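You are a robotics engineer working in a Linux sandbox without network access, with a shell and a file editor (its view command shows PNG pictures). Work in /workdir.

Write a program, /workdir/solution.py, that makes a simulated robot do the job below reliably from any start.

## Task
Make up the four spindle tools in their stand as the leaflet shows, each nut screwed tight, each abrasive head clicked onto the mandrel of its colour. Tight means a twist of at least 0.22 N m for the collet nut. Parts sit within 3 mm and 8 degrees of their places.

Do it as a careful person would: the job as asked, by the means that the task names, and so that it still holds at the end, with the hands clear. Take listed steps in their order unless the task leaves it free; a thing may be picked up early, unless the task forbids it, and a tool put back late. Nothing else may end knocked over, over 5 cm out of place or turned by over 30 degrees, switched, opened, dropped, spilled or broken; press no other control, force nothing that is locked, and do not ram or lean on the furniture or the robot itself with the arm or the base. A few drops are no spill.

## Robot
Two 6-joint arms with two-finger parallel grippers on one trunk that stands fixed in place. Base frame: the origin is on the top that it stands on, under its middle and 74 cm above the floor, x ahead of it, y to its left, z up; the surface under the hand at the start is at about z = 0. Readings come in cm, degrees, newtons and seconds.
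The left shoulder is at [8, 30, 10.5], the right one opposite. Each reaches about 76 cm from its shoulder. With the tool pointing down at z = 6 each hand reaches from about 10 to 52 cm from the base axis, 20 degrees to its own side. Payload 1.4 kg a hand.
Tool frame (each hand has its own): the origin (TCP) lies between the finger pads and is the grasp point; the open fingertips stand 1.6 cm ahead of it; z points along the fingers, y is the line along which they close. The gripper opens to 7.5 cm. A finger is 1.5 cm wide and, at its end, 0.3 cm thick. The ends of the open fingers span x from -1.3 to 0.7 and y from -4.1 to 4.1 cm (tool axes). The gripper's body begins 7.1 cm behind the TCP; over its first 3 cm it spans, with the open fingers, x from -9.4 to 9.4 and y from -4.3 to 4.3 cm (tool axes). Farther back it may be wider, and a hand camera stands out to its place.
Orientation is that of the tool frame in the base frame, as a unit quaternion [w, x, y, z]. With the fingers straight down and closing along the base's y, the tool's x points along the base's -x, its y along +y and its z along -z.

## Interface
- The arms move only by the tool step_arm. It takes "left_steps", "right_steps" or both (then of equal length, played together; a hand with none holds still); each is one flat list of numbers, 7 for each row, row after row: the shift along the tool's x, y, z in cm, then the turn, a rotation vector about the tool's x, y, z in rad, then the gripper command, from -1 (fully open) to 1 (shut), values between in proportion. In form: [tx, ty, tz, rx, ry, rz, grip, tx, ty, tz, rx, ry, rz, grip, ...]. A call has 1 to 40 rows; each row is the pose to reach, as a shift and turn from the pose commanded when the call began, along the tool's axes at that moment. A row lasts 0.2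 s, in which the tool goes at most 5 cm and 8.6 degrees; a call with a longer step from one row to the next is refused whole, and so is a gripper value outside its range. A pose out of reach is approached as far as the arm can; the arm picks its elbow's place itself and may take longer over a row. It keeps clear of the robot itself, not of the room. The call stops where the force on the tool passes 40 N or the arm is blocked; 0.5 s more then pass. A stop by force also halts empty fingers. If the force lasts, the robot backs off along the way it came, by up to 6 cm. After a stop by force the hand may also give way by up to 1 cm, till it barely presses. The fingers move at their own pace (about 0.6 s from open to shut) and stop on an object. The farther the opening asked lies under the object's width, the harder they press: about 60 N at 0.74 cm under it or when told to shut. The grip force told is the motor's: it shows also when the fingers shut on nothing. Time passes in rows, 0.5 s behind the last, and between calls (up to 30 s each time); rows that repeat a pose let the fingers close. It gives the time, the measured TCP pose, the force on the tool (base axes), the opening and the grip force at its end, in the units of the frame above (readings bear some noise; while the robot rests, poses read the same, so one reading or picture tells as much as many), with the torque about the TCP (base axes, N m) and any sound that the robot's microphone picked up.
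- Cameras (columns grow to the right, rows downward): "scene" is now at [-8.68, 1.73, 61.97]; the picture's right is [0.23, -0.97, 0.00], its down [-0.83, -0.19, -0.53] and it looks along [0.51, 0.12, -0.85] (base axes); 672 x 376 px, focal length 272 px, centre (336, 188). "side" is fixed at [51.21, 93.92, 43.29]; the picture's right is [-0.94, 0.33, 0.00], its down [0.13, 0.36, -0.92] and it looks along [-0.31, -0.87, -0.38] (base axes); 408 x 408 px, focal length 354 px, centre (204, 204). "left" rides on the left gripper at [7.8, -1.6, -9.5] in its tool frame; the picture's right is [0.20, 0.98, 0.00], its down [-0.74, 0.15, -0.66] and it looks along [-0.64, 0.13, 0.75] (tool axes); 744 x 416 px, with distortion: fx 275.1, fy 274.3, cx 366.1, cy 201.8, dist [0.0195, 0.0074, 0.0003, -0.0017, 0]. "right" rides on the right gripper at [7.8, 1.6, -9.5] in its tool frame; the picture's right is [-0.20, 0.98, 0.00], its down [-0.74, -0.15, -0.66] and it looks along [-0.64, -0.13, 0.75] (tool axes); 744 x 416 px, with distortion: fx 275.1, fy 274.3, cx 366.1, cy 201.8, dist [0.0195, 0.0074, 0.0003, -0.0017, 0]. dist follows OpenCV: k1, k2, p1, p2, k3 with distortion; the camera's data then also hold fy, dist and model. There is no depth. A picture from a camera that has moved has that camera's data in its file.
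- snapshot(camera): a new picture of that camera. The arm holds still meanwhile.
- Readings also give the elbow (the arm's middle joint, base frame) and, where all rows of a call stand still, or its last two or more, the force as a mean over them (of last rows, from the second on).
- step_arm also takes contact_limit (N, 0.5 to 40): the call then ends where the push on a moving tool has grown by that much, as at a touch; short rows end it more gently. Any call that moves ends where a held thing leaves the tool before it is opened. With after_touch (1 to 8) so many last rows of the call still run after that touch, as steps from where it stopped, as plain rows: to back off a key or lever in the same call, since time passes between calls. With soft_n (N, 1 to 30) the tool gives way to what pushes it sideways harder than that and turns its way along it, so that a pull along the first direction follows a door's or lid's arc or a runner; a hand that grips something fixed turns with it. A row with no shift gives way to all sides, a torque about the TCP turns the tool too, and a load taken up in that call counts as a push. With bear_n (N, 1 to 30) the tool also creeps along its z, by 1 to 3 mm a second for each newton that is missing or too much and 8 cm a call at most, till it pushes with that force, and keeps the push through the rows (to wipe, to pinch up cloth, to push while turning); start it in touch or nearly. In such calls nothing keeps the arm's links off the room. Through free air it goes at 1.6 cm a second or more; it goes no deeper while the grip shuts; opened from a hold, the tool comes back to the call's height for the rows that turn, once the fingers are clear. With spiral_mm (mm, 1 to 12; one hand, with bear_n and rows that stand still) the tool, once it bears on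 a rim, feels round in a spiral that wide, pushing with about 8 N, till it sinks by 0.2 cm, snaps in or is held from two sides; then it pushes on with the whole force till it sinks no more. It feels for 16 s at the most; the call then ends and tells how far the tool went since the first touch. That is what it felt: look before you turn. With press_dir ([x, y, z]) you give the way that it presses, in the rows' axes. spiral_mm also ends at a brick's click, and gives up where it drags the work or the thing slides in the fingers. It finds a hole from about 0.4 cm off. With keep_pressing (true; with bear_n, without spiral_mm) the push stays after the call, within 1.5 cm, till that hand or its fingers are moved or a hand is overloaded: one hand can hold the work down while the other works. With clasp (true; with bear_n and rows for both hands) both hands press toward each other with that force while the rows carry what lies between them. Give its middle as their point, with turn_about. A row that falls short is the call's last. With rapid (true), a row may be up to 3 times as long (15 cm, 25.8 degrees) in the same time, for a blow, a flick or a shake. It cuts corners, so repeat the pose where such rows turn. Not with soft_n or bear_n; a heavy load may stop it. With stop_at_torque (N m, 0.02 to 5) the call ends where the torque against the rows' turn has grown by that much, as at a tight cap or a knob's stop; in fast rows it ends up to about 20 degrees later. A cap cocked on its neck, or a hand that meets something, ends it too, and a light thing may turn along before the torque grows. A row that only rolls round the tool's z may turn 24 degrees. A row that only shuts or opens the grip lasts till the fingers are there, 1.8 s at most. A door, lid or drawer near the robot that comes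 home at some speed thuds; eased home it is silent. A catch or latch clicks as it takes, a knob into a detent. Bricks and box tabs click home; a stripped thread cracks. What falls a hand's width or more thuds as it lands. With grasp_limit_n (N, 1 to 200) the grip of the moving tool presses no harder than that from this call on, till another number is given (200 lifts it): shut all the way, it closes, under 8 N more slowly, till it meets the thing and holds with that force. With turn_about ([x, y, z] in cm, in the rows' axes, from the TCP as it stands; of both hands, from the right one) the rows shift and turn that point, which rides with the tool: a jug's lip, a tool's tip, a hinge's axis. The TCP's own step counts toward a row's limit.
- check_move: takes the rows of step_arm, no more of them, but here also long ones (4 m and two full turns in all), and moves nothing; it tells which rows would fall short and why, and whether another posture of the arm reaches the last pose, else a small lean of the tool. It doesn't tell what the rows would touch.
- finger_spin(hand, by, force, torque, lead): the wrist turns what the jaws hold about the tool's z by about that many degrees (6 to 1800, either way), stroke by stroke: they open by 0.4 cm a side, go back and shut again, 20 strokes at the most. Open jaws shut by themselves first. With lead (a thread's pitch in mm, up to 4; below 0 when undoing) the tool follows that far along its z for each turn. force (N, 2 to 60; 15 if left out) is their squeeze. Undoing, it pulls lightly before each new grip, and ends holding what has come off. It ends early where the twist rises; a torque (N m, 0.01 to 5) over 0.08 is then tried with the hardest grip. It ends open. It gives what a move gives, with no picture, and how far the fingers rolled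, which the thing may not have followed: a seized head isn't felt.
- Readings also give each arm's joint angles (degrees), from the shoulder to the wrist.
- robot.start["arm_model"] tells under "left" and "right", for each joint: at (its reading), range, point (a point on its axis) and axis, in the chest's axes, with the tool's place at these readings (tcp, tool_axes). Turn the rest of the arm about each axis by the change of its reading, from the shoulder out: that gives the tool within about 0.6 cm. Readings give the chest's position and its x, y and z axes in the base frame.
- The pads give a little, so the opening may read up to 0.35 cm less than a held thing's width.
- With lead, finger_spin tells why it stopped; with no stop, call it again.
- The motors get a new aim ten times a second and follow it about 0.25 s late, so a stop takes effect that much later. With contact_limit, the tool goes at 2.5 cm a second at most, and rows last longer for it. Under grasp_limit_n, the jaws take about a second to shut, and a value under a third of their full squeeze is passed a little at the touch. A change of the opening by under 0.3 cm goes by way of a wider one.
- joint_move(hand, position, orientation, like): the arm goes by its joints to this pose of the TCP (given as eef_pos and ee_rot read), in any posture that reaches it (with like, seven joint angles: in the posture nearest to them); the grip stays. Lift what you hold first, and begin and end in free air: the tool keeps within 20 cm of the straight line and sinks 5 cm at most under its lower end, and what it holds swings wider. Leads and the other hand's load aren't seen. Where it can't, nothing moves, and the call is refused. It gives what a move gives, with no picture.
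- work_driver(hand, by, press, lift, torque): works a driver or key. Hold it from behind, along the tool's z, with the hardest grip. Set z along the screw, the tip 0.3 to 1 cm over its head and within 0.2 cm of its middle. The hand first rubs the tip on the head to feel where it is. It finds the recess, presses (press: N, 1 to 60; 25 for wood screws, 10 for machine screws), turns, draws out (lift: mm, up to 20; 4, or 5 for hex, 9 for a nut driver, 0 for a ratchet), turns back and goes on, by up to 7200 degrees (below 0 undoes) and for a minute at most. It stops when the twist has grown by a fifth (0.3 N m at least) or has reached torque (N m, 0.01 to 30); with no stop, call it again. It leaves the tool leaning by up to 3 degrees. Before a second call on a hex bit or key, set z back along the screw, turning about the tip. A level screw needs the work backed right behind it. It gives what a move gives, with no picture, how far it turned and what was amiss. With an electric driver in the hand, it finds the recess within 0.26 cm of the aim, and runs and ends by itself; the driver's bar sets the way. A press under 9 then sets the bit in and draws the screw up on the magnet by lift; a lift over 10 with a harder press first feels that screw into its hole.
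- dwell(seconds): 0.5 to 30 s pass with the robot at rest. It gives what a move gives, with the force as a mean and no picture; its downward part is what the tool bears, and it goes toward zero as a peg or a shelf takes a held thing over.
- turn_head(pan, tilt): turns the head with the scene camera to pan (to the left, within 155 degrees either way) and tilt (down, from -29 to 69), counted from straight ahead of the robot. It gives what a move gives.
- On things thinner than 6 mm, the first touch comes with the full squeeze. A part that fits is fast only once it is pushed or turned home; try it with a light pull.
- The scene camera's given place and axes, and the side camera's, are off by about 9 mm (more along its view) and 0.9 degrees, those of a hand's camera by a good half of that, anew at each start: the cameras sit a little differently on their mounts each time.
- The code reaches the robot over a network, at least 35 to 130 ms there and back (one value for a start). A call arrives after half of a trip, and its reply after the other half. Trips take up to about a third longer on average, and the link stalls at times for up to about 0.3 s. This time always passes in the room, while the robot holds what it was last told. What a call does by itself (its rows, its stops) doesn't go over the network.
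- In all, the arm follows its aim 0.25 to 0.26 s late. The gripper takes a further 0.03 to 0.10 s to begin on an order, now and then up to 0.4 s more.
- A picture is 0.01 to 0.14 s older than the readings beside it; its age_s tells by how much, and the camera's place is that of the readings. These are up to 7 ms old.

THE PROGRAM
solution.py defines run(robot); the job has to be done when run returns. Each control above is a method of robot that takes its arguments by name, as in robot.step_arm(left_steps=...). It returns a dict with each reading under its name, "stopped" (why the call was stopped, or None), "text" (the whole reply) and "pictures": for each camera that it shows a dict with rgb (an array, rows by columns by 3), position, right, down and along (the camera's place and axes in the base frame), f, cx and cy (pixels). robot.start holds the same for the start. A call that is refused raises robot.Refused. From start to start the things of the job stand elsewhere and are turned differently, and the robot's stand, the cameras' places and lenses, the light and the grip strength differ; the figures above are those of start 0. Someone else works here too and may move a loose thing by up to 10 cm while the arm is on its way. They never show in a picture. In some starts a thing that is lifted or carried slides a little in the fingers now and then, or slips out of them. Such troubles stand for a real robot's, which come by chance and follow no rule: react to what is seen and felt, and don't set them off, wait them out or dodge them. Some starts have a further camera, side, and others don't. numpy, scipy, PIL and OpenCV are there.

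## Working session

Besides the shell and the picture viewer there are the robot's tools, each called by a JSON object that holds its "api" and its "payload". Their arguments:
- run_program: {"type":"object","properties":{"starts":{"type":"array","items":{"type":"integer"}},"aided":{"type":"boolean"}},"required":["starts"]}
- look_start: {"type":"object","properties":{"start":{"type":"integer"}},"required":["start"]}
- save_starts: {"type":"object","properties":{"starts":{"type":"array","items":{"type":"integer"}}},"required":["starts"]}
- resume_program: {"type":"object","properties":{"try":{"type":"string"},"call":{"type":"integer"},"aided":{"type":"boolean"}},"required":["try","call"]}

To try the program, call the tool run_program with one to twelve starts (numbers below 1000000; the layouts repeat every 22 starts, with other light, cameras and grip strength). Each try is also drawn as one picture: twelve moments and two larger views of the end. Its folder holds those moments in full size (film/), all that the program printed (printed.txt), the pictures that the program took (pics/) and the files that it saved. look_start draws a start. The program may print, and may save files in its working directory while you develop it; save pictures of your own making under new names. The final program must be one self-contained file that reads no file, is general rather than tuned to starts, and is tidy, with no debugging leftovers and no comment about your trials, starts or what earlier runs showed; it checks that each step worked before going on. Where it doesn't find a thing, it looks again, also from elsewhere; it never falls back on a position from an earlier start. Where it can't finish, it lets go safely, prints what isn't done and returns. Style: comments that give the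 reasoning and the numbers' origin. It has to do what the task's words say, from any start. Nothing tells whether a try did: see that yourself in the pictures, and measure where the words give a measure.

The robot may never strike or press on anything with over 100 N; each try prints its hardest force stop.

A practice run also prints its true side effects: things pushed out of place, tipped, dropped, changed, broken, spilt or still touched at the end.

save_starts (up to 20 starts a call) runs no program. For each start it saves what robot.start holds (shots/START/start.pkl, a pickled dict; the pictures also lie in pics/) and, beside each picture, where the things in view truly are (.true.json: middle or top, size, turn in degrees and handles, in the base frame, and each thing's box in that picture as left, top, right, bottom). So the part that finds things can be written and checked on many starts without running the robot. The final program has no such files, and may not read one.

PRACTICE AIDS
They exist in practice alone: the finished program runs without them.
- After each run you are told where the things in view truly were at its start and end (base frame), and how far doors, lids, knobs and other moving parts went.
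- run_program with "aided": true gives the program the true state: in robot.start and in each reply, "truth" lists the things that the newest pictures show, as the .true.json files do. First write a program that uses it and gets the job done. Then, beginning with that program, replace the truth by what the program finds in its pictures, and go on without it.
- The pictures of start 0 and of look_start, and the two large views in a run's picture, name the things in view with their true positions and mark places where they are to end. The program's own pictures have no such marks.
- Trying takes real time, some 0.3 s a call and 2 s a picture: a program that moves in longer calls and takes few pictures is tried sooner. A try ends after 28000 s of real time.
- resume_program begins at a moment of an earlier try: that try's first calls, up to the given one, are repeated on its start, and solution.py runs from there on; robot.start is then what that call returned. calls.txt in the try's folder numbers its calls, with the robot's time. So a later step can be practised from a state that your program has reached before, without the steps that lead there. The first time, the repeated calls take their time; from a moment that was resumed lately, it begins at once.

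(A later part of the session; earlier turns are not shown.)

```bash
cd /workdir; cat src/i_handling.py
```

```text
# ---------------------------------------------------------------------------------------------
# Picking parts up and putting them down.
# ---------------------------------------------------------------------------------------------

TURNED = (np.arange(len(SPINS))[:, None] + np.arange(len(SPINS))) % len(SPINS)
RELAY = 3           # what it costs to put a part down and take it again; a good grasp costs under 1
TOUCH = 9           # N; the joints' friction alone changes the force reading by up to 8
# How a held part may lie off, along the tool's axes: the pads leave it no play along y.
IN_HAND = np.array([.25, .04, .3, .7 * DEG, 4 * DEG, 1.5 * DEG])


class Handler(Surveyor):
    def __init__(self, robot):
        super().__init__(robot)
        self.failed = []                    # legs that went wrong; their grasps are shunned

    def rise_for(self, body, pose):
        """How far above a pose a part is free of all that is in or round it, and open fingers are
        free of the part."""
        x, y = grid(*[np.linspace(-1, 1, 13) * body.shape.radius] * 2)
        x, y, _ = (np.c_[x, y, 0 * x][np.hypot(x, y) <= body.shape.radius] + body.middle(pose)).T
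        top = heights(x, y, [b for b in self.world.bodies if b is not body and not b.holder]).max()
        bottom = carry(pose, body.shape.points)[:, Z].min()
        return max(top + 1 - bottom, 4.2 if body.kind in SHANKS.values() else 3.2)

    def free_spots(self, body):
        """A few places on the table with room round them, those that both arms reach first."""
        points = self.bench(2.)
        reach = np.array([norm(points - base) for base in BASES.values()])
        others = [(b.shape, b.pose) for b in self.world.bodies if b is not body and not b.holder]
        ring = np.array([(4 * np.cos(a), 4 * np.sin(a), .5) for a in SPINS[::4]] + [(0, 0, .5)])
        room = gaps(points[:, None] + ring, np.zeros(len(ring)), others + [(KEEP_OUT, np.eye(4))], -FAR)
        # What falls over there must not roll off the table, or out of the hands' reach.
        safe = (room > .5) & (reach.min(0) > 20) & (norm(points) > 15) & (points[:, X] > 10)
        worth, spots = np.where(safe, room - .3 * np.maximum(reach.max(0), 40), -np.inf), []
        while len(spots) < 9 and np.isfinite(worth.max()):
            spots.append(points[worth.argmax()])
            worth[norm(points - spots[-1]) < 7] = -np.inf
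        return spots

    def relays(self, body, lying):
        """Poses in which a part can wait to be taken anew. On the middle of the block the hand may
        lean farther than on the table."""
        spots = self.free_spots(body) + [place(b.pose) + UP * b.shape.height for b in self.all('block')]
        if lying:
            return [resting(body.shape, *spot, np.pi / 2, heading, 0) for spot in spots for heading in SPINS[::6]]
        if body.kind in SHANKS.values():    # too thin to stand by itself
            taken = [place(b.pose) for b in self.world.bodies if b.kind in NEEDED and not b.holder]
            return [slot for slot in self.slots() if norm(taken - place(slot)).min() > 2]
        return list(shift(spots))

    def plan_leg(self, body, goal, relay=True):
        """The arm, the grasp and the pose to carry a part to: its goal if one grasp suits both
        ends, else the first of the relays by which it gets there at the least cost."""
        lying = tilt_of(body.pose) > 45 * DEG
        depth = 1.35 if lying and body.kind in SHANKS.values() else None    # the table is near
        grasps = grasp_of(body.kind, *grid(LEANS, SPINS), depth)

        def costs(pose, fussy=1):
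            """By arm, lean, how the part is turned from this pose, and spin of the grasp."""
            rise, tools = self.rise_for(body, pose), pose @ grasps
            # The more the hand leans, the less its camera sees of the top of things.
            lean = np.arctan2(-tools[:, Z, X], -tools[:, Z, Z])
            found = [self.planner.strain(arm, body, pose, grasps, rise) + fussy * ((lean - 15 * DEG) / (50 * DEG))**2
                     for arm in self.arms]
            return np.reshape(found, (2, len(LEANS), len(SPINS))).astype(np.float32)[..., TURNED]

        here = costs(body.pose)[:, :, :1]
        for leg in self.failed:
            off = as_step(inverse(leg.start @ leg.grasp) @ body.pose @ grasps) / np.repeat((4, 30 * DEG), 3)
            here[self.arms.index(leg.arm)] += 4 * np.exp(-norm(off)**2).reshape(here.shape[1:])
        # A wrist that leans over 35 degrees gives way under the push that a head needs.
        there = costs(goal, 25 if body.kind in HEADS.values() else 1.5)
        if body.kind == 'chuck':
            there[:, :, abs(np.sin(SPINS)) > .01] = np.inf
        plans, stops = [(there, goal)], []
        for laid in (False, True):
            if not relay or not np.isfinite(here.min()) or min((here + p[0]).min() for p in plans) < (20 if laid else 8):
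                break
            stops += [(costs(pose), pose) for pose in self.relays(body, laid)]
            for _ in range(3):              # each round allows for one more relay on the way
                onward = np.min([cost.min(2, keepdims=True) for cost, _ in plans], 0)
                plans[1:] = [(cost + RELAY + (cost + onward).min((0, 1, 3))[:, None], pose) for cost, pose in stops]
        total, pose = min(((here + cost, pose) for cost, pose in plans), key=lambda plan: plan[0].min())
        arm, lean, turned, spin = np.unravel_index(total.argmin(), total.shape)
        return SimpleNamespace(body=body, start=body.pose, goal=goal, pose=pose @ turn(Z, SPINS[turned]),
                               arm=self.arms[arm], grasp=grasp_of(body.kind, LEANS[lean], SPINS[spin], depth),
                               last=pose is goal, cost=total.min())

    def settle(self, arm, tool, tries=3, **options):
        """Slides to a true pose, and again if the joints' friction has kept the tool off it."""
        for _ in range(tries):
            if self.slide(arm, tool, **options) or norm(place(arm.tool()) - place(tool)) < .08:
                break
        return self.reply['stopped']

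    def examine(self, arm, body, sigmas, doubts=()):
        """Takes a picture and fits a part anew in it. Each doubt is a share of its edges under
        which other poses are tried, those poses and their spreads; one has to fit clearly better.
        Returns the share of its edges that were found, None if too few should show."""
        view = self.picture(arm.name)
        self.audit(self.world.fit(view, [b for b in self.world.bodies if b is not body], fingers=True))
        if not view.fitted:
            return None
        before = body.pose
        best = self.try_pose(view, body, before, sigmas)[0] if doubts else 1
        for enough, poses, wider in doubts:
            if best < enough:
                share, pose = max((self.try_pose(view, body, p, wider) for p in poses), key=lambda t: t[0])
                if share > best + (.05 if body.holder else .01):
                    best, body.pose = share, pose
        self.world.doubt(body, sigmas)
        count, share = self.world.fit(view, [body]).get(body, (0, 0))
        if share < SURE:
            body.pose = before
        return share if count > 20 else None

    def try_pose(self, view, body, pose, sigmas):
        world = self.world.frozen()
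        world.bodies.remove(body)
        twin = world.add(Body(body.kind, pose, holder=body.holder), sigmas)
        world.fit(view, [twin])
        count, share = world.fit(view, [twin]).get(twin, (0, 0))
        return share * count / (count + 5), twin.pose

    def confirm(self, arm, body):
        """Makes sure that a loose part is still there, and how it lies."""
        sigmas, doubts = at_rest(body.kind, body.pose, self.world.bodies)[1], []
        if body.kind == 'chuck':                                                # the flats
            doubts = [(1, body.pose @ turn(Z, SPINS[2:18:2]), sigmas)]
        elif tilt_of(body.pose) > 45 * DEG or body.kind in self.tumbled:        # end for end
            doubts = [(1, [body.pose @ shift(UP * body.shape.height) @ turn(X, np.pi)], sigmas)]
        share = self.examine(arm, body, sigmas, doubts)
        if share is not None and share < SURE:
            self.lose(body)
            self.take_stock(Search(self.world, self.views[-1:]), self.bench(.8, [body.middle()], 13))
            raise Trouble(f'the {body.kind} is not where it was')
        return share is not None

    def pick(self, leg):
        """Takes a part, after a look from overhead and one from just above it. If it lies
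        otherwise than was thought, the leg is planned anew."""
        body = leg.body
        rise = shift(UP * self.rise_for(body, body.pose))
        self.park(self.world.other(leg.arm))
        ring = body.middle() + np.array([(r * np.cos(a), r * np.sin(a), 0) for r in (2, 8) for a in SPINS[::3]])
        way, _ = self.planner.viewpoint(leg.arm, ring, np.repeat((3, 1), 12), 20,
                                        leg.arm.joints_for(rise @ body.pose @ leg.grasp))
        if way:
            self.opening[leg.arm] = GRIPS[body.kind].width + 2 * FINGER_GAPS[0]
            self.follow(leg.arm, way)
            self.confirm(leg.arm, body)
        for looks in range(4):
            change = as_step(inverse(leg.start) @ body.pose)
            if norm(change[:3]) > .6 or norm(change[3:]) > 8 * DEG:
                vars(leg).update(vars(self.plan_leg(body, leg.goal)))
            elif looks:
                break
            if self.lost or not np.isfinite(leg.cost) or looks == 3:
                raise Trouble(f'there is no sure way to the {body.kind}')
            self.park(self.world.other(leg.arm))
            opening = self.planner.opening(leg.arm, body, leg.arm.joints_for(body.pose @ leg.grasp))
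            if abs(opening - leg.arm.width) > .2:
                self.grip(leg.arm, opening)
            self.travel(leg.arm, leg.arm.joints_for(rise @ body.pose @ leg.grasp))
            self.confirm(leg.arm, body)
        arm, tool = leg.arm, body.pose @ leg.grasp
        self.views = []
        try:
            self.slide(arm, shift(UP * .3) @ tool, .8)
            if self.reply['stopped'] or self.settle(arm, tool):
                raise Trouble(f'the fingers met something on the way to the {body.kind}')
            self.take(arm, body)
        finally:
            self.slide(arm, rise @ tool)

    def take(self, arm, body):
        """Shuts the fingers on a part. They centre it between them and set it square to them."""
        grip, opening = GRIPS[body.kind], self.opening[arm]
        if not -.5 < self.grip(arm, 0) - grip.width < .25:          # the pads give up to 0.35
            self.grip(arm, opening)
            raise Trouble(f'the fingers did not shut on the {body.kind}')
        pose = inverse(arm.tool()) @ body.pose @ shift(UP * grip.height)
        square = nudged(pose, np.r_[0, -pose[Y, 3], 0, np.cross(axis_of(pose), unit(axis_of(pose) * (1, 0, 1)))])
        body.pose, body.holder, arm.load = square @ shift(-UP * grip.height), arm, body
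        self.world.doubt(body, IN_HAND / 3)

    def check_load(self, arm):
        """Sees how the part sits in the fingers; it may have slid along them or swung round."""
        body = arm.load
        slips = [shift(UP * slid) @ turn(Y, swung * DEG) @ body.pose
                 for slid, swung in zip(*grid((-.5, 0, .5, 1), (-30, -15, 0, 15, 30)))]
        share = self.examine(arm, body, IN_HAND / 3, [(1, [body.pose], IN_HAND), (SURE + .1, slips, IN_HAND)])
        if share is not None and share < SURE - .1:
            raise Trouble(f'it is not clear how the {body.kind} sits in the fingers')

    def aim(self, arm, pose, tool=None):
        """The tool's pose that brings its load to a pose: for a round part, the one nearest to a
        given pose of the tool or to the present one."""
        if arm.load.kind in ROUND:
            pose = laid_on((arm.tool() if tool is None else tool) @ arm.load.pose, pose)
        return pose @ inverse(arm.load.pose)

    def bring(self, leg):
        """Carries the part to above where the leg ends."""
        arm, body = leg.arm, leg.body
        self.check_load(arm)
        above = shift(UP * self.rise_for(body, leg.pose)) @ leg.pose
        joints = arm.joints_for(self.aim(arm, above, above @ leg.grasp))
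        if joint_room(joints) < 0:
            raise Trouble(f'the {body.kind} has swung too far in the fingers')
        self.travel(arm, joints)
        self.check_load(arm)

    def let_go(self, arm):
        """Opens the fingers and lifts them clear."""
        body = arm.load
        body.pose, body.holder, arm.load = self.world.pose_of(body), None, None
        self.world.doubt(body, spread(.2, .2, 2, 4))
        self.grip(arm, max(arm.width + .7, self.planner.opening(arm, body, arm.joints)))
        self.views = []
        self.withdraw(arm, self.rise_for(body, body.pose))

    def withdraw(self, arm, rise):
        """Lifts the hand straight up, as much of the way as its joints allow."""
        tools = shift(np.outer(np.linspace(1, .1, 10), UP * rise)) @ arm.tool()
        for tool in tools[joint_room(arm.joints_for(tools)) > DEG][:1]:
            self.slide(arm, tool)

    def set_down(self, arm, pose):
        """Lowers the load on to the table and lets go."""
        body = arm.load
        self.slide(arm, self.aim(arm, shift(UP * .5) @ pose), .8, contact_limit=2 * TOUCH)
        self.slide(arm, self.aim(arm, shift(UP * -.2) @ pose), .2, contact_limit=TOUCH)
        self.let_go(arm)
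        body.pose = at_rest(body.kind, laid_on(body.pose, pose), self.world.bodies)[0]
```

```bash
cd /workdir; cat src/j_job.py
```

```text
# ---------------------------------------------------------------------------------------------
# The job. The leaflet's steps are: all chucks into the stand, all collets into the chucks, each
# shank to the label of its tool, all nuts screwed on, and each head on to its mandrel.
# ---------------------------------------------------------------------------------------------

CHUCK, COLLET, SHANK, NUT, HEAD = range(5)
# How high above the chuck's tip the lower end of each part comes to rest, as measured.
SEATS = {COLLET: 7.43, SHANK: 6.25, NUT: 9.25}
# Let go this near to its seat, a part is caught and slides home.
CAUGHT = {CHUCK: 1., COLLET: .7, SHANK: 1.5, NUT: .6}
ASTRAY = 1.         # farther than this off the station's axis, a part has missed its hole
# How far below and above its seat a part may seem to be. A nut may be a few turns down already.
SEEN_OFF = {CHUCK: (-.3, .2), COLLET: (-.3, .25), SHANK: (-.6, .9), NUT: (-.7, .25), HEAD: (-.4, .3)}
MANDREL_SHOULDER = 7.1
NUT_SNUG, NUT_PITCH = 8.82, .15
# The twist to reach, in N m: the 0.22 asked for, up to 0.2 of friction in the reading, and some.
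NUT_TORQUE = .55
MOST_MOVES = 24


class Stuck(Trouble):
    """There is nothing left to try with the parts as they are believed to lie."""


class Station:
    """One hole of the stand: the kinds of part that belong there, and the parts that are in."""

    def __init__(self, stand, y, colour):
        self.stand, self.y, self.parts, self.tight = stand, y, [], False
        self.kinds = ['chuck', 'collet', SHANKS[colour], 'nut'] + ([HEADS[colour]] if colour in HEADS else [])

    def seat(self, level):
        if level == CHUCK:
            return self.stand.pose @ shift((0, self.y, STAND_TOP - FLANGE_LOW))
        if level == HEAD:
            return shift(place(self.parts[SHANK].pose @ shift(UP * MANDREL_SHOULDER)))
        return shift(place(self.parts[CHUCK].pose @ shift(UP * SEATS[level])))

    def mouth(self, level):
        """The point where a part first meets what it goes into or on to."""
        if level == CHUCK:
            return place(self.stand.pose @ shift((0, self.y, STAND_TOP)))
        below = self.parts[min(level - 1, SHANK)]
        return place(below.pose @ shift(UP * below.shape.height))


class Job(Handler):
    def __init__(self, robot):
        super().__init__(robot)
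        self.stations = []

    def press(self, arm, force, spiral=None):
        """Pushes the load straight down, feeling round for the hole if a spiral (mm) is given."""
        options = {'spiral_mm': spiral} if spiral else {}
        self.rows(arm, [arm.joints] * (3 if spiral else 10), bear_n=force,
                  press_dir=(-arm.tool()[Z, :3]).tolist(), **options)

    def insert(self, arm, station, leg):
        """Lowers the load into its seat. Returns whether it got there."""
        level, body = len(station.parts), arm.load

        def lower_to(point, step=1.2, angle=0, **options):
            pose = shift(point - place(leg.pose)) @ leg.pose @ turn(Z, angle * DEG)
            self.settle(arm, self.aim(arm, pose), tries=1 if options else 3, step=step, **options)

        def off(point):
            return place(self.world.pose_of(body)) - point

        for _ in range(3):
            lower_to(station.mouth(level) + UP * .7)
            self.check_load(arm)
            if norm(off(station.mouth(level))[:2]) < .12:
                break
        # The fingertips would meet the chuck, so the collet falls its last few millimetres.
        seat, self.heard = place(station.seat(level)) + UP * .3 * (level == COLLET), ''
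        lower_to(seat - UP * .15, .5, contact_limit=TOUCH)
        for _ in range(2):
            if norm(off(seat)[:2]) > ASTRAY or 'snap' in self.heard:
                break
            if level == HEAD:               # the catch takes at about 12 N, once the pin is 0.4 cm in
                self.press(arm, 20, 3 if off(seat)[Z] > .85 else None)
            elif off(seat)[Z] > .15:
                self.press(arm, 8, 3 if off(seat)[Z] > 1 else None)
        for angle in (7, -7, 0) if level == CHUCK else ():
            # If the flange rides on the rails, turning it to and fro lets its flats drop between them.
            if .3 < off(seat)[Z] < 1:
                lower_to(seat + UP * .2, angle=angle, rest=2)
        if level == HEAD:
            return 'snap' in self.heard
        return off(seat)[Z] < CAUGHT[level] and norm(off(seat)[:2]) < ASTRAY

    def seated(self, arm, station, body):
        """Whether a picture shows the part in its place. The task allows 3 mm and 8 degrees."""
        level, sigmas = len(station.parts), spread(.12, .25, 1.5, 3)
        body.pose = laid_on(body.pose, station.seat(level))
        for attempt in range(2):
            share = self.examine(arm, body, sigmas)
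            off = place(body.pose) - place(station.seat(level))
            low, high = SEEN_OFF[level]
            if (share or 0) >= SURE and norm(off[:2]) < .3 and low < off[Z] < high and tilt_of(body.pose) < 6 * DEG:
                if level == SHANK:          # its tip shows poorly, but it can only stand on the chuck's floor
                    body.nudge(np.r_[-UP * off[Z], 0, 0, 0])
                return True
            if attempt or not self.view_station(arm, station):
                break
        if share is None or level == HEAD:  # nothing speaks against what was felt, or heard to snap
            body.pose = laid_on(body.pose, station.seat(level))
            return True
        if share < SURE:
            self.tumbled.add(body.kind)
            self.lose(body)
        return False

    def view_station(self, arm, station):
        points = station.mouth(CHUCK) + np.array([(x, y, z) for x, y, z in zip(*grid((-3, 3), (-3, 3), (0, 6, 12)))])
        way, _ = self.planner.viewpoint(arm, points, np.ones(len(points)), 20)
        if way:
            self.follow(arm, way)
        return bool(way)

    def mount(self, station, leg):
        """Carries a part one leg of its way, and seats it if that leg ends at the station."""
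        self.pick(leg)
        arm, body = leg.arm, leg.body
        self.bring(leg)
        if not leg.last:
            return self.set_down(arm, leg.pose)
        for _ in range(3):
            if self.insert(arm, station, leg):
                break
            self.withdraw(arm, station.mouth(len(station.parts))[Z] + 1 - place(self.world.pose_of(body))[Z])
        else:
            raise Trouble(f'the {body.kind} would not go in')
        self.let_go(arm)
        if not self.seated(arm, station, body):
            raise Trouble(f'the {body.kind} is not in its place')
        station.parts.append(body)
        self.fast.append(body)

    def plan_strokes(self, nut):
        """The arm, and the longest run of its poses round the nut, clockwise. Straight down is
        out of the wrist's range here, so the hand leans and goes round on a cone."""
        leans, rise, best = np.arange(10, 45, 6) * DEG, self.rise_for(nut, nut.pose), (0, None, None)
        for arm, lean in itertools.product(self.arms, leans):
            grasps = grasp_of('nut', lean, -SPINS)
            cost = self.planner.strain(arm, nut, shift(place(nut.pose)), grasps, rise)
            for first, count in itertools.product(range(len(SPINS)), range(4, 14)):
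                run = (first + np.arange(count)) % len(SPINS)
                best = max(best, (count - 2 * cost[run].max() - 2 * lean, arm, grasps[run]), key=lambda b: b[0])
        if not best[1]:
            raise Trouble('there is no room to turn the nut')
        return best[1:]

    def screw(self, station):
        """Turns the nut down, stroke by stroke, and tightens it."""
        nut, chuck = station.parts[NUT], station.parts[CHUCK]
        arm, grasps = self.plan_strokes(nut)
        rise, wide = self.rise_for(nut, nut.pose), GRIPS['nut'].width + 2 * FINGER_GAPS[0]

        def stroke(height):
            return arm.joints_for(shift(place(chuck.pose @ shift(UP * height))) @ grasps)

        def torque():
            return self.reply[arm.name + '_torque'][Z]

        height = place(nut.pose)[Z] - place(chuck.pose)[Z]
        self.park(self.world.other(arm))
        self.opening[arm] = wide
        self.travel(arm, stroke(height + rise)[0])
        self.look(arm.name)
        try:
            self.slide(arm, arm.tool(stroke(height)[0]), .8)
            # Three turns run the nut down; one more may pass before the thread catches.
            for _ in range(int(6 * len(SPINS) / (len(grasps) - 1))):
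                self.settle(arm, arm.tool(stroke(height)[0]))
                if abs(self.grip(arm, 0) - GRIPS['nut'].width) > .5:
                    raise Trouble('the fingers did not shut on the nut')
                height = max(height - NUT_PITCH * (len(grasps) - 1) / len(SPINS), NUT_SNUG)
                joints = stroke(height - .05)
                fine = np.array([np.interp(np.arange(0, len(joints) - 1, .3), range(len(joints)), q) for q in joints.T]).T
                stopped = self.rows(arm, fine[2::2], stop_at_torque=.2)
                at = norm(fine - arm.joints).argmin()
                for step in fine[at + 1:at + 13] if stopped else ():
                    if torque() < NUT_TORQUE:
                        self.rows(arm, [step] * 3)
                station.tight = bool(stopped) and torque() >= NUT_TORQUE
                self.grip(arm, wide)
                if station.tight:
                    break
                self.rows(arm, joints[norm(joints - arm.joints).argmin()::-1])
        finally:
            self.grip(arm, wide)
            self.withdraw(arm, rise)
        nut.pose = chuck.pose @ shift(UP * NUT_SNUG)
        self.examine(arm, nut, spread(.05, .3, 1, 0))
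        # A twist that rises while the nut is still high means that it is cocked, not tight.
        station.tight &= place(nut.pose)[Z] - place(chuck.pose)[Z] < NUT_SNUG + .2
        if not station.tight:
            raise Trouble('the nut did not tighten')

    def homes(self, kind):
        return super().homes(kind) + [s.seat(len(s.parts)) for s in self.stations if s.kinds[len(s.parts):][:1] == [kind]]

    def next_leg(self, stations):
        """The next station and leg. A part that has come to rest on the stand goes first, to the
        nearest station; the others are paired with the stations from left to right."""
        level, pairs = len(stations[0].parts), []
        for kind in dict.fromkeys(station.kinds[level] for station in stations):
            parts = sorted((b for b in self.all(kind) if b not in self.fast), key=lambda b: -b.middle()[Y])
            wanting = [station for station in stations if station.kinds[level] == kind]
            pairs += zip(wanting, parts)
            for body, station in itertools.product(parts, wanting):
                if norm((body.middle() - station.mouth(CHUCK))[:2]) < 3.6 and body.middle()[Z] > STAND_TOP - 1:
                    pairs.insert(0, (station, body))
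        # What one part blocks is free once that part is gone, so the easy ones go first.
        for relay, limit in ((False, 4), (True, np.inf)):
            for station, body in pairs:
                # Planned a little high: the fingers stay above the chuck as the collet goes in.
                leg = self.plan_leg(body, shift(UP * .5 * (level == COLLET)) @ station.seat(level), relay)
                if leg.cost < limit:
                    return station, leg
        raise Stuck(f'no {stations[0].kinds[level]} was found within reach')

    def unload(self, arm):
        """Puts the load down on the table, however it sits in the fingers."""
        body = arm.load
        for spot in sorted(self.free_spots(body), key=lambda spot: norm(spot - place(arm.tool()))):
            poses = turn(Z, SPINS) @ shift(-body.middle(self.world.pose_of(body))) @ self.world.pose_of(body)
            poses = np.concatenate([poses, [laid_on(pose, shift(place(pose))) for pose in poses]])
            poses = shift(spot - UP * carry(poses, body.shape.points)[..., Z].min(1)[:, None]) @ poses
            grasp = inverse(body.pose)[None]
            costs = [self.planner.strain(arm, body, pose, grasp, 4)[0] + 5 * tilt_of(pose) for pose in poses]
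            if np.isfinite(min(costs)):
                pose = poses[np.argmin(costs)]
                self.travel(arm, arm.joints_for(shift(UP * 4) @ pose @ grasp[0]))
                self.tumbled.add(body.kind)
                return self.set_down(arm, pose)
        raise Trouble(f'there is no place to put the {body.kind} down')

    def recover(self):
        """After any trouble: empty hands, and what has just gone missing found again."""
        for arm in self.arms:
            if arm.load and arm.width < .3:
                self.lose(arm.load)
            if arm.load:
                self.unload(arm)
        if self.lost:
            self.restock()

    def start_afresh(self, level):
        """Forgets the loose parts that this step needs, and looks for them all over the bench."""
        for body in list(self.world.bodies):
            if body not in self.fast and any(s.kinds[level:level + 1] == [body.kind] for s in self.stations):
                self.tumbled.add(body.kind)
                self.lose(body)
        self.restock()

    def advance(self, level):
        """Does the next thing that this step of the leaflet asks for. Returns False if none is left."""
        slack = [s for s in self.stations if level == NUT and len(s.parts) > NUT and not s.tight]
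        waiting = [s for s in self.stations if len(s.parts) == level < len(s.kinds) and (s.tight or level < HEAD)]
        if slack:
            self.screw(slack[0])
        elif waiting:
            station, leg = self.next_leg(waiting)
            try:
                self.mount(station, leg)
            except Trouble:
                self.failed.append(leg)
                raise
        return bool(slack or waiting)

    def assemble(self):
        """Goes through the leaflet's steps. A step takes four to twelve moves if all goes well."""
        for level in (CHUCK, COLLET, SHANK, NUT, HEAD):
            dead_ends, afresh = 0, False
            for _ in range(MOST_MOVES):
                try:
                    self.recover()
                    if afresh:
                        afresh = False
                        self.start_afresh(level)
                    if not self.advance(level):
                        break
                except (Trouble, self.robot.Refused) as trouble:
                    afresh = isinstance(trouble, Stuck)
                    dead_ends += afresh
                    print(f'{"Trying again" if dead_ends < 3 else "Leaving this step"}: {trouble}.')
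                    if dead_ends == 3:
                        break

    def work(self):
        try:
            self.survey()
            self.stations = [Station(self.stand, y, colour) for y, colour in zip(STATIONS, LABEL_COLOURS)]
        except Trouble as trouble:
            print(f'Not done: no part is in the stand, because {trouble}.')
        self.finish()

    def finish(self):
        self.assemble()
        for arm in self.arms:
            self.retire(arm)
        for station in self.stations:
            tool, left = station.kinds[-1 if len(station.kinds) > HEAD else SHANK], station.kinds[len(station.parts):]
            if left:
                print(f'Not done: the {tool} tool still lacks its {", ".join(left)}.')
            if len(station.parts) > NUT and not station.tight:
                print(f'Not done: the nut of the {tool} tool is not tight.')

    def retire(self, arm):
        """Leaves the hand empty and clear of the work. A load is lowered till it rests on something."""
        try:
            if arm.load:
                drop = carry(self.world.pose_of(arm.load), arm.load.shape.points)[:, Z].min()
                self.slide(arm, shift(-UP * drop) @ arm.tool(), .4, contact_limit=TOUCH)
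                self.let_go(arm)
            self.park(arm)
        except Trouble as trouble:
            print(f'The {arm.name} arm is not parked: {trouble}.')


def run(robot):
    Job(robot).work()
```

```bash
cd /workdir; cat src/h_survey.py src/e_search.py
```

```text
# ---------------------------------------------------------------------------------------------
# Getting to know the bench, and keeping track of what lies on it.
# ---------------------------------------------------------------------------------------------

# Large things first: what they explain in the pictures is then not taken for something small.
NEEDED = {'chuck': 4, 'flap wheel': 1, 'disc pad': 1, 'nut': 4, 'collet': 4, 'felt bob': 1,
          **dict.fromkeys(SHANKS.values(), 1)}
SURE = .5           # a part that is there shows over 0.6 of its edges, an empty place under 0.4


class Surveyor(Driver):
    def __init__(self, robot):
        super().__init__(robot)
        self.stand, self.fast, self.tumbled = None, [], set()   # fast: the parts in the stand
        self.lost = []                      # parts that are no longer where they were believed

    def all(self, kind):
        return [body for body in self.world.bodies if body.kind == kind]

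    def missing(self):
        return {kind: count - len(self.all(kind)) for kind, count in NEEDED.items() if count > len(self.all(kind))}

    def bench(self, spacing, centres=(), radius=np.inf):
        """Points on the table within the arms' reach, or those of them near some centres."""
        x, y = grid(np.arange(TABLE_FRONT + 3, TABLE_BACK, spacing),
                    place(self.stand.pose)[Y] + np.arange(1 - TABLE_HALF, TABLE_HALF, spacing))
        reach = np.min([np.hypot(x - bx, y - by) for bx, by, _ in BASES.values()], 0)
        near = np.min([np.hypot(x - cx, y - cy) for cx, cy, _ in centres] or [0 * x], 0)
        return np.c_[x, y, 0 * x][(5 < reach) & (reach < 66) & (near < radius)]

    def rise(self):
        """Lifts both hands straight up, before anything is known of what stands round them."""
        for arm in self.arms:
            for joints in above(arm, arm.joints):
                self.slide(arm, arm.tool(joints), 2.5)
            self.park(arm)

    def find_stand(self):
        for spread_out in (18, 0, 36):
            for y in {-spread_out, spread_out}:
                self.head_picture((30, y))
            search = Search(self.world, self.views)
            for kind in ('stand', 'block'):
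                for found in search.fixtures(kind)[:1]:
                    if found.merit > 1.5 and not self.all(kind):
                        search.add(self.world.add(Body(kind, found.pose), spread(2, 0, 0, 3)))
            if self.all('stand'):
                self.stand, = self.all('stand')
                # Until the leaflet is found it may be anywhere from 16 cm behind the stand on.
                self.planner.clutter = [Body('leaflet', self.stand.pose @ shift((16, y, 0))) for y in (-40, 0, 40)]
                return self.refit()
        raise Trouble('the stand was not found')

    def find_fixtures(self):
        """The blue fixtures look alike, so each place goes to the kind whose edges fit it best."""
        search, sigmas, candidates = self.refit(), spread(.5, 0, 0, 2), []
        for kind in LANDMARKS:
            for found in search.fixtures(kind) if not self.all(kind) else ():
                found.body, found.share = search.check(kind, found.pose, sigmas)
                candidates.append(found)
        for found in sorted(candidates, key=lambda f: -f.share * f.merit):
            if found.share > SURE and not any(b.kind == found.body.kind or overlap(b, found.body) for b in self.world.bodies):
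                self.world.add(found.body, sigmas)
        self.find_leaflet(search)

    def find_leaflet(self, search):
        """It stands behind the stand. Paper is much like the wall, so its edges have the last word."""
        x, y, spin = grid(np.arange(14, 36, 1.5), np.arange(-30, 31, 2.), np.arange(-20, 21, 4) * DEG)
        poses, sigmas = self.stand.pose @ shift(np.c_[x, y, 0 * x]) @ turn(Z, spin), spread(1, 0, 0, 3)
        best = poses[np.argsort(-search.gain(SHAPES['leaflet'], poses)[0])[:12]]
        body, share = max((search.check('leaflet', pose, sigmas) for pose in best), key=lambda found: found[1])
        if share > SURE - .1:
            self.world.add(body, sigmas / 2)
            self.planner.clutter = []

    def marks(self):
        return np.vstack([carry(b.pose, b.shape.solids[0].points) for b in self.world.bodies if b.kind in LANDMARKS])

    def calibrate(self, arm):
        """A hand's camera learns its arm's errors on the fixtures."""
        marks, learnt = self.marks(), 0
        for _ in range(10):
            weights = self.world.random.uniform(.3, 1, len(marks))
            way, _ = self.planner.viewpoint(arm, marks, weights, 35)
            if way:
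                self.follow(arm, way)
                learnt += bool(self.look(arm.name, fingers=True))
            if learnt == 2:
                return
        raise Trouble(f'the {arm.name} camera could not be matched to the stand')

    def scan(self, arm, cells, need, most):
        """Takes pictures of cells on the table for as long as a view is worth a good part of what
        they still need, which is counted down. A fixture in view keeps the picture's pose right."""
        marks, mine = self.marks(), cells[:, Y] * BASES[arm.name][Y] > 0
        enough = min(len(cells) * .2, 28)
        for _ in range(most):
            weights = np.r_[need.clip(0) * (.3 + mine), np.full(len(marks), .4 * enough / len(marks))]
            if weights[:len(cells)].sum() < enough:
                break
            way, worth = self.planner.viewpoint(arm, np.vstack([cells, marks]), weights, 28)
            if worth[:len(cells)] @ weights[:len(cells)] < enough:
                break
            self.follow(arm, way)
            self.look(arm.name)
            need -= worth[:len(cells)]

    def refit(self):
        """Old pictures again, with all that has been learnt since."""
        for view in self.views:
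            self.world.fit(view)
        return Search(self.world, [view for view in self.views if view.fitted])

    def survey(self):
        self.rise()
        self.find_stand()
        cells = self.bench(4.)
        need = np.full(len(cells), 2.2)
        for arm in self.arms:
            self.calibrate(arm)
            # The arm is over the middle now, so the head sees where it was parked.
            self.world.fit(self.head_picture((20, 1.5 * BASES[arm.name][Y])))
            self.scan(arm, cells, need, 10)
            self.park(arm)
        if 'side' in self.robot.start['pictures']:
            self.look('side')
        self.find_fixtures()
        self.find_parts()
        self.restock()

    def find_parts(self):
        search, slots = self.refit(), self.slots()
        if slots:
            gains = np.array([search.gain(SHAPES[kind], np.array(slots))[0] for kind in SHANKS.values()])
            order = max(itertools.permutations(range(4)), key=lambda order: gains[range(4), order].sum())
            for kind, k in zip(SHANKS.values(), order):
                search.add(self.world.add(Body(kind, slots[k]), spread(.08, .05, 1, 0)))
        self.take_stock(search, self.bench(.8))

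    def slots(self):
        return [rack.pose @ shift((0, y, RACK_FLOOR)) for rack in self.all('rack') for y in RACK_SLOTS]

    def homes(self, kind):
        """Poses off the table in which a kind of part may be found."""
        return self.slots() if kind in SHANKS.values() else []

    def take_stock(self, search, points, last=False):
        """Adds the missing parts to the world, as far as they show over these points. In the last
        resort the right colours make up for poor edges; each part is confirmed before it is taken."""
        for kind, count in self.missing().items():
            likely = [b.pose for b in self.lost if b.kind == kind] + self.homes(kind)
            for found in search.parts(kind, count, points[:, X], points[:, Y], kind in self.tumbled, likely):
                others = [b for b in self.world.bodies if b.kind in NEEDED and not b.holder and
                          (b.kind == kind or b not in self.fast)]
                sure = found.share > SURE or (last and found.share > .35 and found.merit > 2.2)
                if sure and kind in self.missing() and not any(overlap(found.body, b) for b in others):
                    pose, sigmas = at_rest(kind, found.body.pose, self.world.bodies)
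                    search.add(self.world.add(Body(kind, pose), sigmas))
        self.lost = [body for body in self.lost if body.kind in self.missing()]

    def restock(self):
        """Looks for missing parts with new pictures, in widening circles round their last places."""
        for attempt, radius in enumerate((13, 26, np.inf, np.inf)):
            self.views = self.views[:0] if len(self.views) > 8 or radius < 20 else self.views
            centres = [body.middle() for body in self.lost]
            if not self.missing():
                break
            if not centres and radius < np.inf:
                continue
            cells = self.bench(3. if radius < 20 else 4., centres, radius)
            need = np.full(len(cells), 1.8)
            for arm in sorted(self.arms, key=lambda arm: norm(cells - BASES[arm.name]).mean()):
                if (need > .5).mean() > .1:
                    self.park(self.world.other(arm))
                    self.scan(arm, cells, need, 8)
            self.take_stock(Search(self.world, [view for view in self.views if view.fitted]),
                            self.bench(.8, centres, radius), attempt == 3)
        self.lost = []

    def lose(self, body):
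        if body.holder:
            body.pose, body.holder.load, body.holder = self.world.pose_of(body), None, None
            self.tumbled.add(body.kind)
        self.world.remove(body)
        self.lost.append(body)

    def audit(self, seen):
        """Loose parts whose edges and colours both are gone from the last picture have been
        moved. They are sought in that same picture first."""
        view = self.views[-1]
        for body, (count, share) in seen.items():
            if body.kind in NEEDED and body not in self.fast and not body.holder and count > 30 and share < .4:
                world = self.world.frozen()
                world.bodies.remove(body)
                if Search(world, [view]).rate(body.shape, body.pose).merit < .8:
                    self.lose(body)
                    self.take_stock(Search(self.world, [view]), self.bench(.8, [body.middle()], 13))


# ---------------------------------------------------------------------------------------------
# Finding things: a pose is scored by how much better the pictures' colours are explained with
# the body there than without it.
# ---------------------------------------------------------------------------------------------

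def even_directions(count):
    z = (np.arange(count) + .5) / count * 2 - 1
    angle = np.arange(count) * np.pi * (3 - np.sqrt(5))
    return np.c_[np.sqrt(1 - z * z) * np.cos(angle), np.sqrt(1 - z * z) * np.sin(angle), z]


SIGHTS = even_directions(160)
TABLE_FRONT, TABLE_BACK, TABLE_HALF = -6, 77, 64            # the stand is in the middle of its length


def probes_of(shape):
    """For each line of sight: points spread over what shows, their materials, and the area that
    each stands for. Felt tells little, so it gets few points."""
    if shape.probes is None:
        centre, radius = shape.ball
        random, count, found = np.random.default_rng(0), 64 if radius < 6 else 200, []
        for sight in SIGHTS:
            across = np.linalg.svd(sight[None])[2][1:]
            flat = (shape.points - centre) @ across.T
            aims = centre + random.uniform(flat.min(0), flat.max(0), (12 * count, 2)) @ across
            rays = Rays(centre + 200 * sight, unit(aims - centre - 200 * sight), table=False)
            rays.add(shape, np.eye(4))
            hits = np.flatnonzero(rays.index == 0)
            rarity = np.where(rays.material[hits] == MATERIAL.felt, 6, 1)
            kept = np.resize(np.flatnonzero(np.arange(len(hits)) % rarity == 0), count)
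            found.append((rays.points()[hits[kept]], rays.material[hits[kept]],
                          np.ptp(flat, axis=0).prod() * len(hits) / len(aims) * rarity[kept] / rarity[kept].mean()))
        shape.probes = [np.array(part) for part in zip(*found)]
    return shape.probes


def resting(shape, x, y, floor, tilt, heading, spin):
    """Poses with the shape's middle over (x, y) and its lowest point at the floor's height."""
    poses = turn(Z, heading) @ turn(Y, tilt) @ turn(Z, spin - heading)
    lowest = (poses[..., Z, :3] @ shape.points[::2].T).min(-1)
    middle = poses[..., :3, :3] @ shape.ball[0]
    poses[..., :3, 3] = np.stack([x - middle[..., X], y - middle[..., Y], floor - lowest], -1)
    return poses


def heights(x, y, bodies):
    """The height of whatever is uppermost at these places."""
    eye = np.array([np.mean(x), np.mean(y), 900.])
    return Rays(eye, unit(np.c_[x, y, 0 * x] - eye), [(b, b.pose) for b in bodies]).points()[:, Z]


class Search:
    STRIDE = 3                              # pixels between the rays that draw the known scene

    def __init__(self, world, views):
        self.world, self.drawn = world, {}
        for view in views:
            scene = world.frozen().stage(view)
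            rays = self.drawn[view] = view.cast(view.lattice(self.STRIDE), scene)
            x, y, _ = rays.points().T
            middle = next((place(b.pose)[Y] for b in world.bodies if b.kind == 'stand'), y)
            rays.material[(rays.index < 0) & (x > TABLE_BACK)] = MATERIAL.wall
            rays.material[(rays.index < 0) & ((x < TABLE_FRONT) | (abs(y - middle) > TABLE_HALF))] = MATERIAL.robot

    def add(self, body):
        for rays in self.drawn.values():
            rays.add(body.shape, body.pose)

    def sample(self, view, points):
        """At points: whether the view shows them, their colour cells, and the material known there."""
        rays, pixels = self.drawn[view], view.project(points)
        columns, rows = (view.size - 1 - self.STRIDE // 2) // self.STRIDE + 1
        cell = np.clip((pixels + .5) / self.STRIDE, 0, (columns - 1, rows - 1)).astype(np.int32)
        ray = cell[..., 1] * columns + cell[..., 0]
        shown = view.shows(pixels) & (rays.material[ray] != MATERIAL.robot)
        shown &= norm(points - rays.eye) < rays.depth[ray] + .5
        return shown, view.cells_at(pixels), rays.material[ray]

    def gain(self, shape, poses, rough=False):
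        """For each pose the gain in log odds times area, and the area that showed. Rough poses
        get fewer probes, and are forgiven for those that miss."""
        points, materials, areas = probes_of(shape)
        probes, worst = (points.shape[1] // 3, -1) if rough else (None, -4)
        gain, area = np.zeros(len(poses)), np.zeros(len(poses))
        middles = carry(poses, shape.ball[0][None])[:, 0]
        for view, rays in self.drawn.items():
            distance = norm(rays.eye - middles)
            near = view.shows(view.project(middles), -view.focal[0] * shape.ball[1] / distance[:, None])
            near = np.flatnonzero(near)
            for batch in np.array_split(near, len(near) // 3000 + 1):
                sight = np.einsum('nij,ni->nj', poses[batch, :3, :3], rays.eye - middles[batch])
                sight = (sight @ SIGHTS.T).argmax(1)
                shown, cells, known = self.sample(view, carry(poses[batch], points[sight, :probes]))
                material = materials[sight, :probes]
                shown &= (material != MATERIAL.felt) | (known == MATERIAL.blue)     # else it does not stand out
                weight = shown * areas[sight, :probes] * np.minimum(1, 40 / distance[batch, None])  # far views blur
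                gain[batch] += (weight * np.clip(ODDS[material, cells] - ODDS[known, cells], worst, 4)).mean(1)
                area[batch] += weight.mean(1)
        return gain, area

    def oddness(self, x, y, z):
        """The share of the views in which a point has a colour that the known scene lacks."""
        points, odd, seen = np.stack(np.broadcast_arrays(x, y, z), -1), 0, 0
        for view in self.drawn:
            shown, cells, known = self.sample(view, points)
            odd, seen = odd + shown * (ODDS[known, cells] < 2), seen + shown
        return odd / np.maximum(seen, 1)

    def polish(self, shape, start, scatter):
        """Climbs from the arguments of resting() to the best pose nearby."""
        best, scatter = np.array(start, float), np.array(scatter, float)
        for count in (300, 200, 120, 120, 120, 120, 120, 120):
            tries = best + self.world.random.normal(size=(count, 6)) * scatter
            tries[:, 2] = np.maximum(tries[:, 2], 0)
            elite = tries[np.argsort(-self.gain(shape, resting(shape, *tries.T))[0])[:12]]
            best, scatter = elite.mean(0), .7 * elite.std(0) + .35 * scatter
        return self.rate(shape, resting(shape, *best))

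    def rate(self, shape, pose):
        gain, area = self.gain(shape, pose[None])
        return SimpleNamespace(pose=pose, gain=gain[0], merit=gain[0] / (area[0] + .5))

    def best(self, shape, starts, scatter, count):
        """The best few distinct poses, each polished, from many rows of arguments of resting()."""
        if not len(starts):
            return []
        gain, found = self.gain(shape, resting(shape, *starts.T), rough=True)[0], []
        for _ in range(count):
            start = starts[gain.argmax()]
            if gain.max() <= 0:
                break
            found.append(self.polish(shape, start, scatter))
            if 0 < start[3] < np.pi:        # it lies, and may do so end for end
                found.append(self.polish(shape, start + (0, 0, 0, 0, np.pi, 0), scatter))
            gain[norm(starts[:, :2] - start[:2]) < 3] = 0
            gain[gaps(starts[:, None, :3] + UP * .5, 0, [(shape, found[-1].pose)], -FAR) < .15 * shape.radius] = 0
        return sorted(found, key=lambda f: -f.gain)

    def fixtures(self, kind):
        """Candidates for a fixture, which stands flat and turned no more than 40 degrees."""
        shape = SHAPES[kind]
        x, y = grid(np.arange(10, 75, 1.5), np.arange(-70, 70, 1.5))
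        odd = self.oddness(x, y, shape.height * .6) > .4
        k, spin = grid(np.flatnonzero(odd), np.arange(-40, 41, 8) * DEG)
        found = self.best(shape, np.c_[x[k], y[k], np.zeros((len(k), 3)), spin], (1, 1, 0, 0, 0, .07), 4)
        # A place that shows in many views gains most; one that fits has the best merit.
        return sorted((f for f in found if f.merit > 1), key=lambda f: -f.merit**3 * f.gain)

    def check(self, kind, pose, sigmas):
        """Fits a candidate's edges in its nearest views. Gives the body and the share that held."""
        world = self.world.frozen()
        body = world.add(Body(kind, pose), sigmas)
        probes = carry(pose, body.shape.points[::len(body.shape.points) // 30 + 1])
        views = [view for view in self.drawn if self.sample(view, probes)[0].mean() > .6]
        views = sorted(views, key=lambda view: norm(place(view.pose) - place(pose)))[:3]
        for view in views[::-1]:
            world.fit(view, [body])
        counts, shares = np.transpose([world.fit(view, [body]).get(body, (0, 0)) for view in views] + [(1, 0)])
        return body, counts @ shares / counts.sum()

    def parts(self, kind, count, x, y, tumbled=False, likely=()):
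        """Candidates for a loose part over these points or at likely poses, best first. Only a
        part that has tumbled may stand on its head."""
        shape = SHAPES[kind]
        floor = heights(x, y, [b for b in self.world.bodies if b.kind in LANDMARKS])
        if kind == 'felt bob':              # only a sliver of its hub stands out: try everywhere
            k, tilt = grid(np.arange(len(x)), (0, np.pi)[:1 + tumbled])
            found = self.best(shape, np.c_[x[k], y[k], floor[k], tilt, 0 * k, 0 * k], (.4, .4, 0, 0, 0, 0), 5)
        else:
            odd = self.oddness(x, y, floor + .6 * shape.height)
            k, tilt = grid(np.flatnonzero(odd > .2), (0, np.pi)[:1 + tumbled])
            starts = np.c_[x[k], y[k], floor[k] + .2, tilt, 0 * k, 0 * k]
            found = self.best(shape, starts, (.5, .5, .4, .12, 1.5, 1.5), count + 2)
        odd = self.oddness(x, y, floor + .8 * shape.radius)
        k, heading = grid(np.flatnonzero(odd > .4), np.arange(0, 360, 30) * DEG)
        starts = np.c_[x[k], y[k], floor[k], 0 * k + 84 * DEG, heading, heading]
        found += self.best(shape, starts, (.5, .5, .1, .2, .2, 1.), count // 2 + 2)
        found += [self.rate(shape, pose) for pose in likely]
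        found = [f for f in found if f.merit > .4 and (tumbled or tilt_of(f.pose) < 120 * DEG)]
        for f in found:
            f.body, f.share = self.check(kind, *at_rest(kind, f.pose, self.world.bodies))
        return sorted(found, key=lambda f: -f.merit * f.share**3 * f.gain**.3)


def at_rest(kind, pose, others):
    """A rough pose of a loose part put straight if it stands, and the spreads of its errors."""
    if tilt_of(pose) > 9 * DEG:
        return pose, spread(.25, .2, 4, 8)
    x, y, _ = Body(kind, pose).middle()
    under = heights(np.r_[x + .3], np.r_[y + .3], [b for b in others if b.kind in LANDMARKS])[0]
    pose = shift((x, y, under if under < 1 else place(pose)[Z])) @ turn(Z, heading_of(pose))
    return pose, spread(.25, .01 if under < .1 else .1, .2 if under < .1 else 1.5, 15)
```

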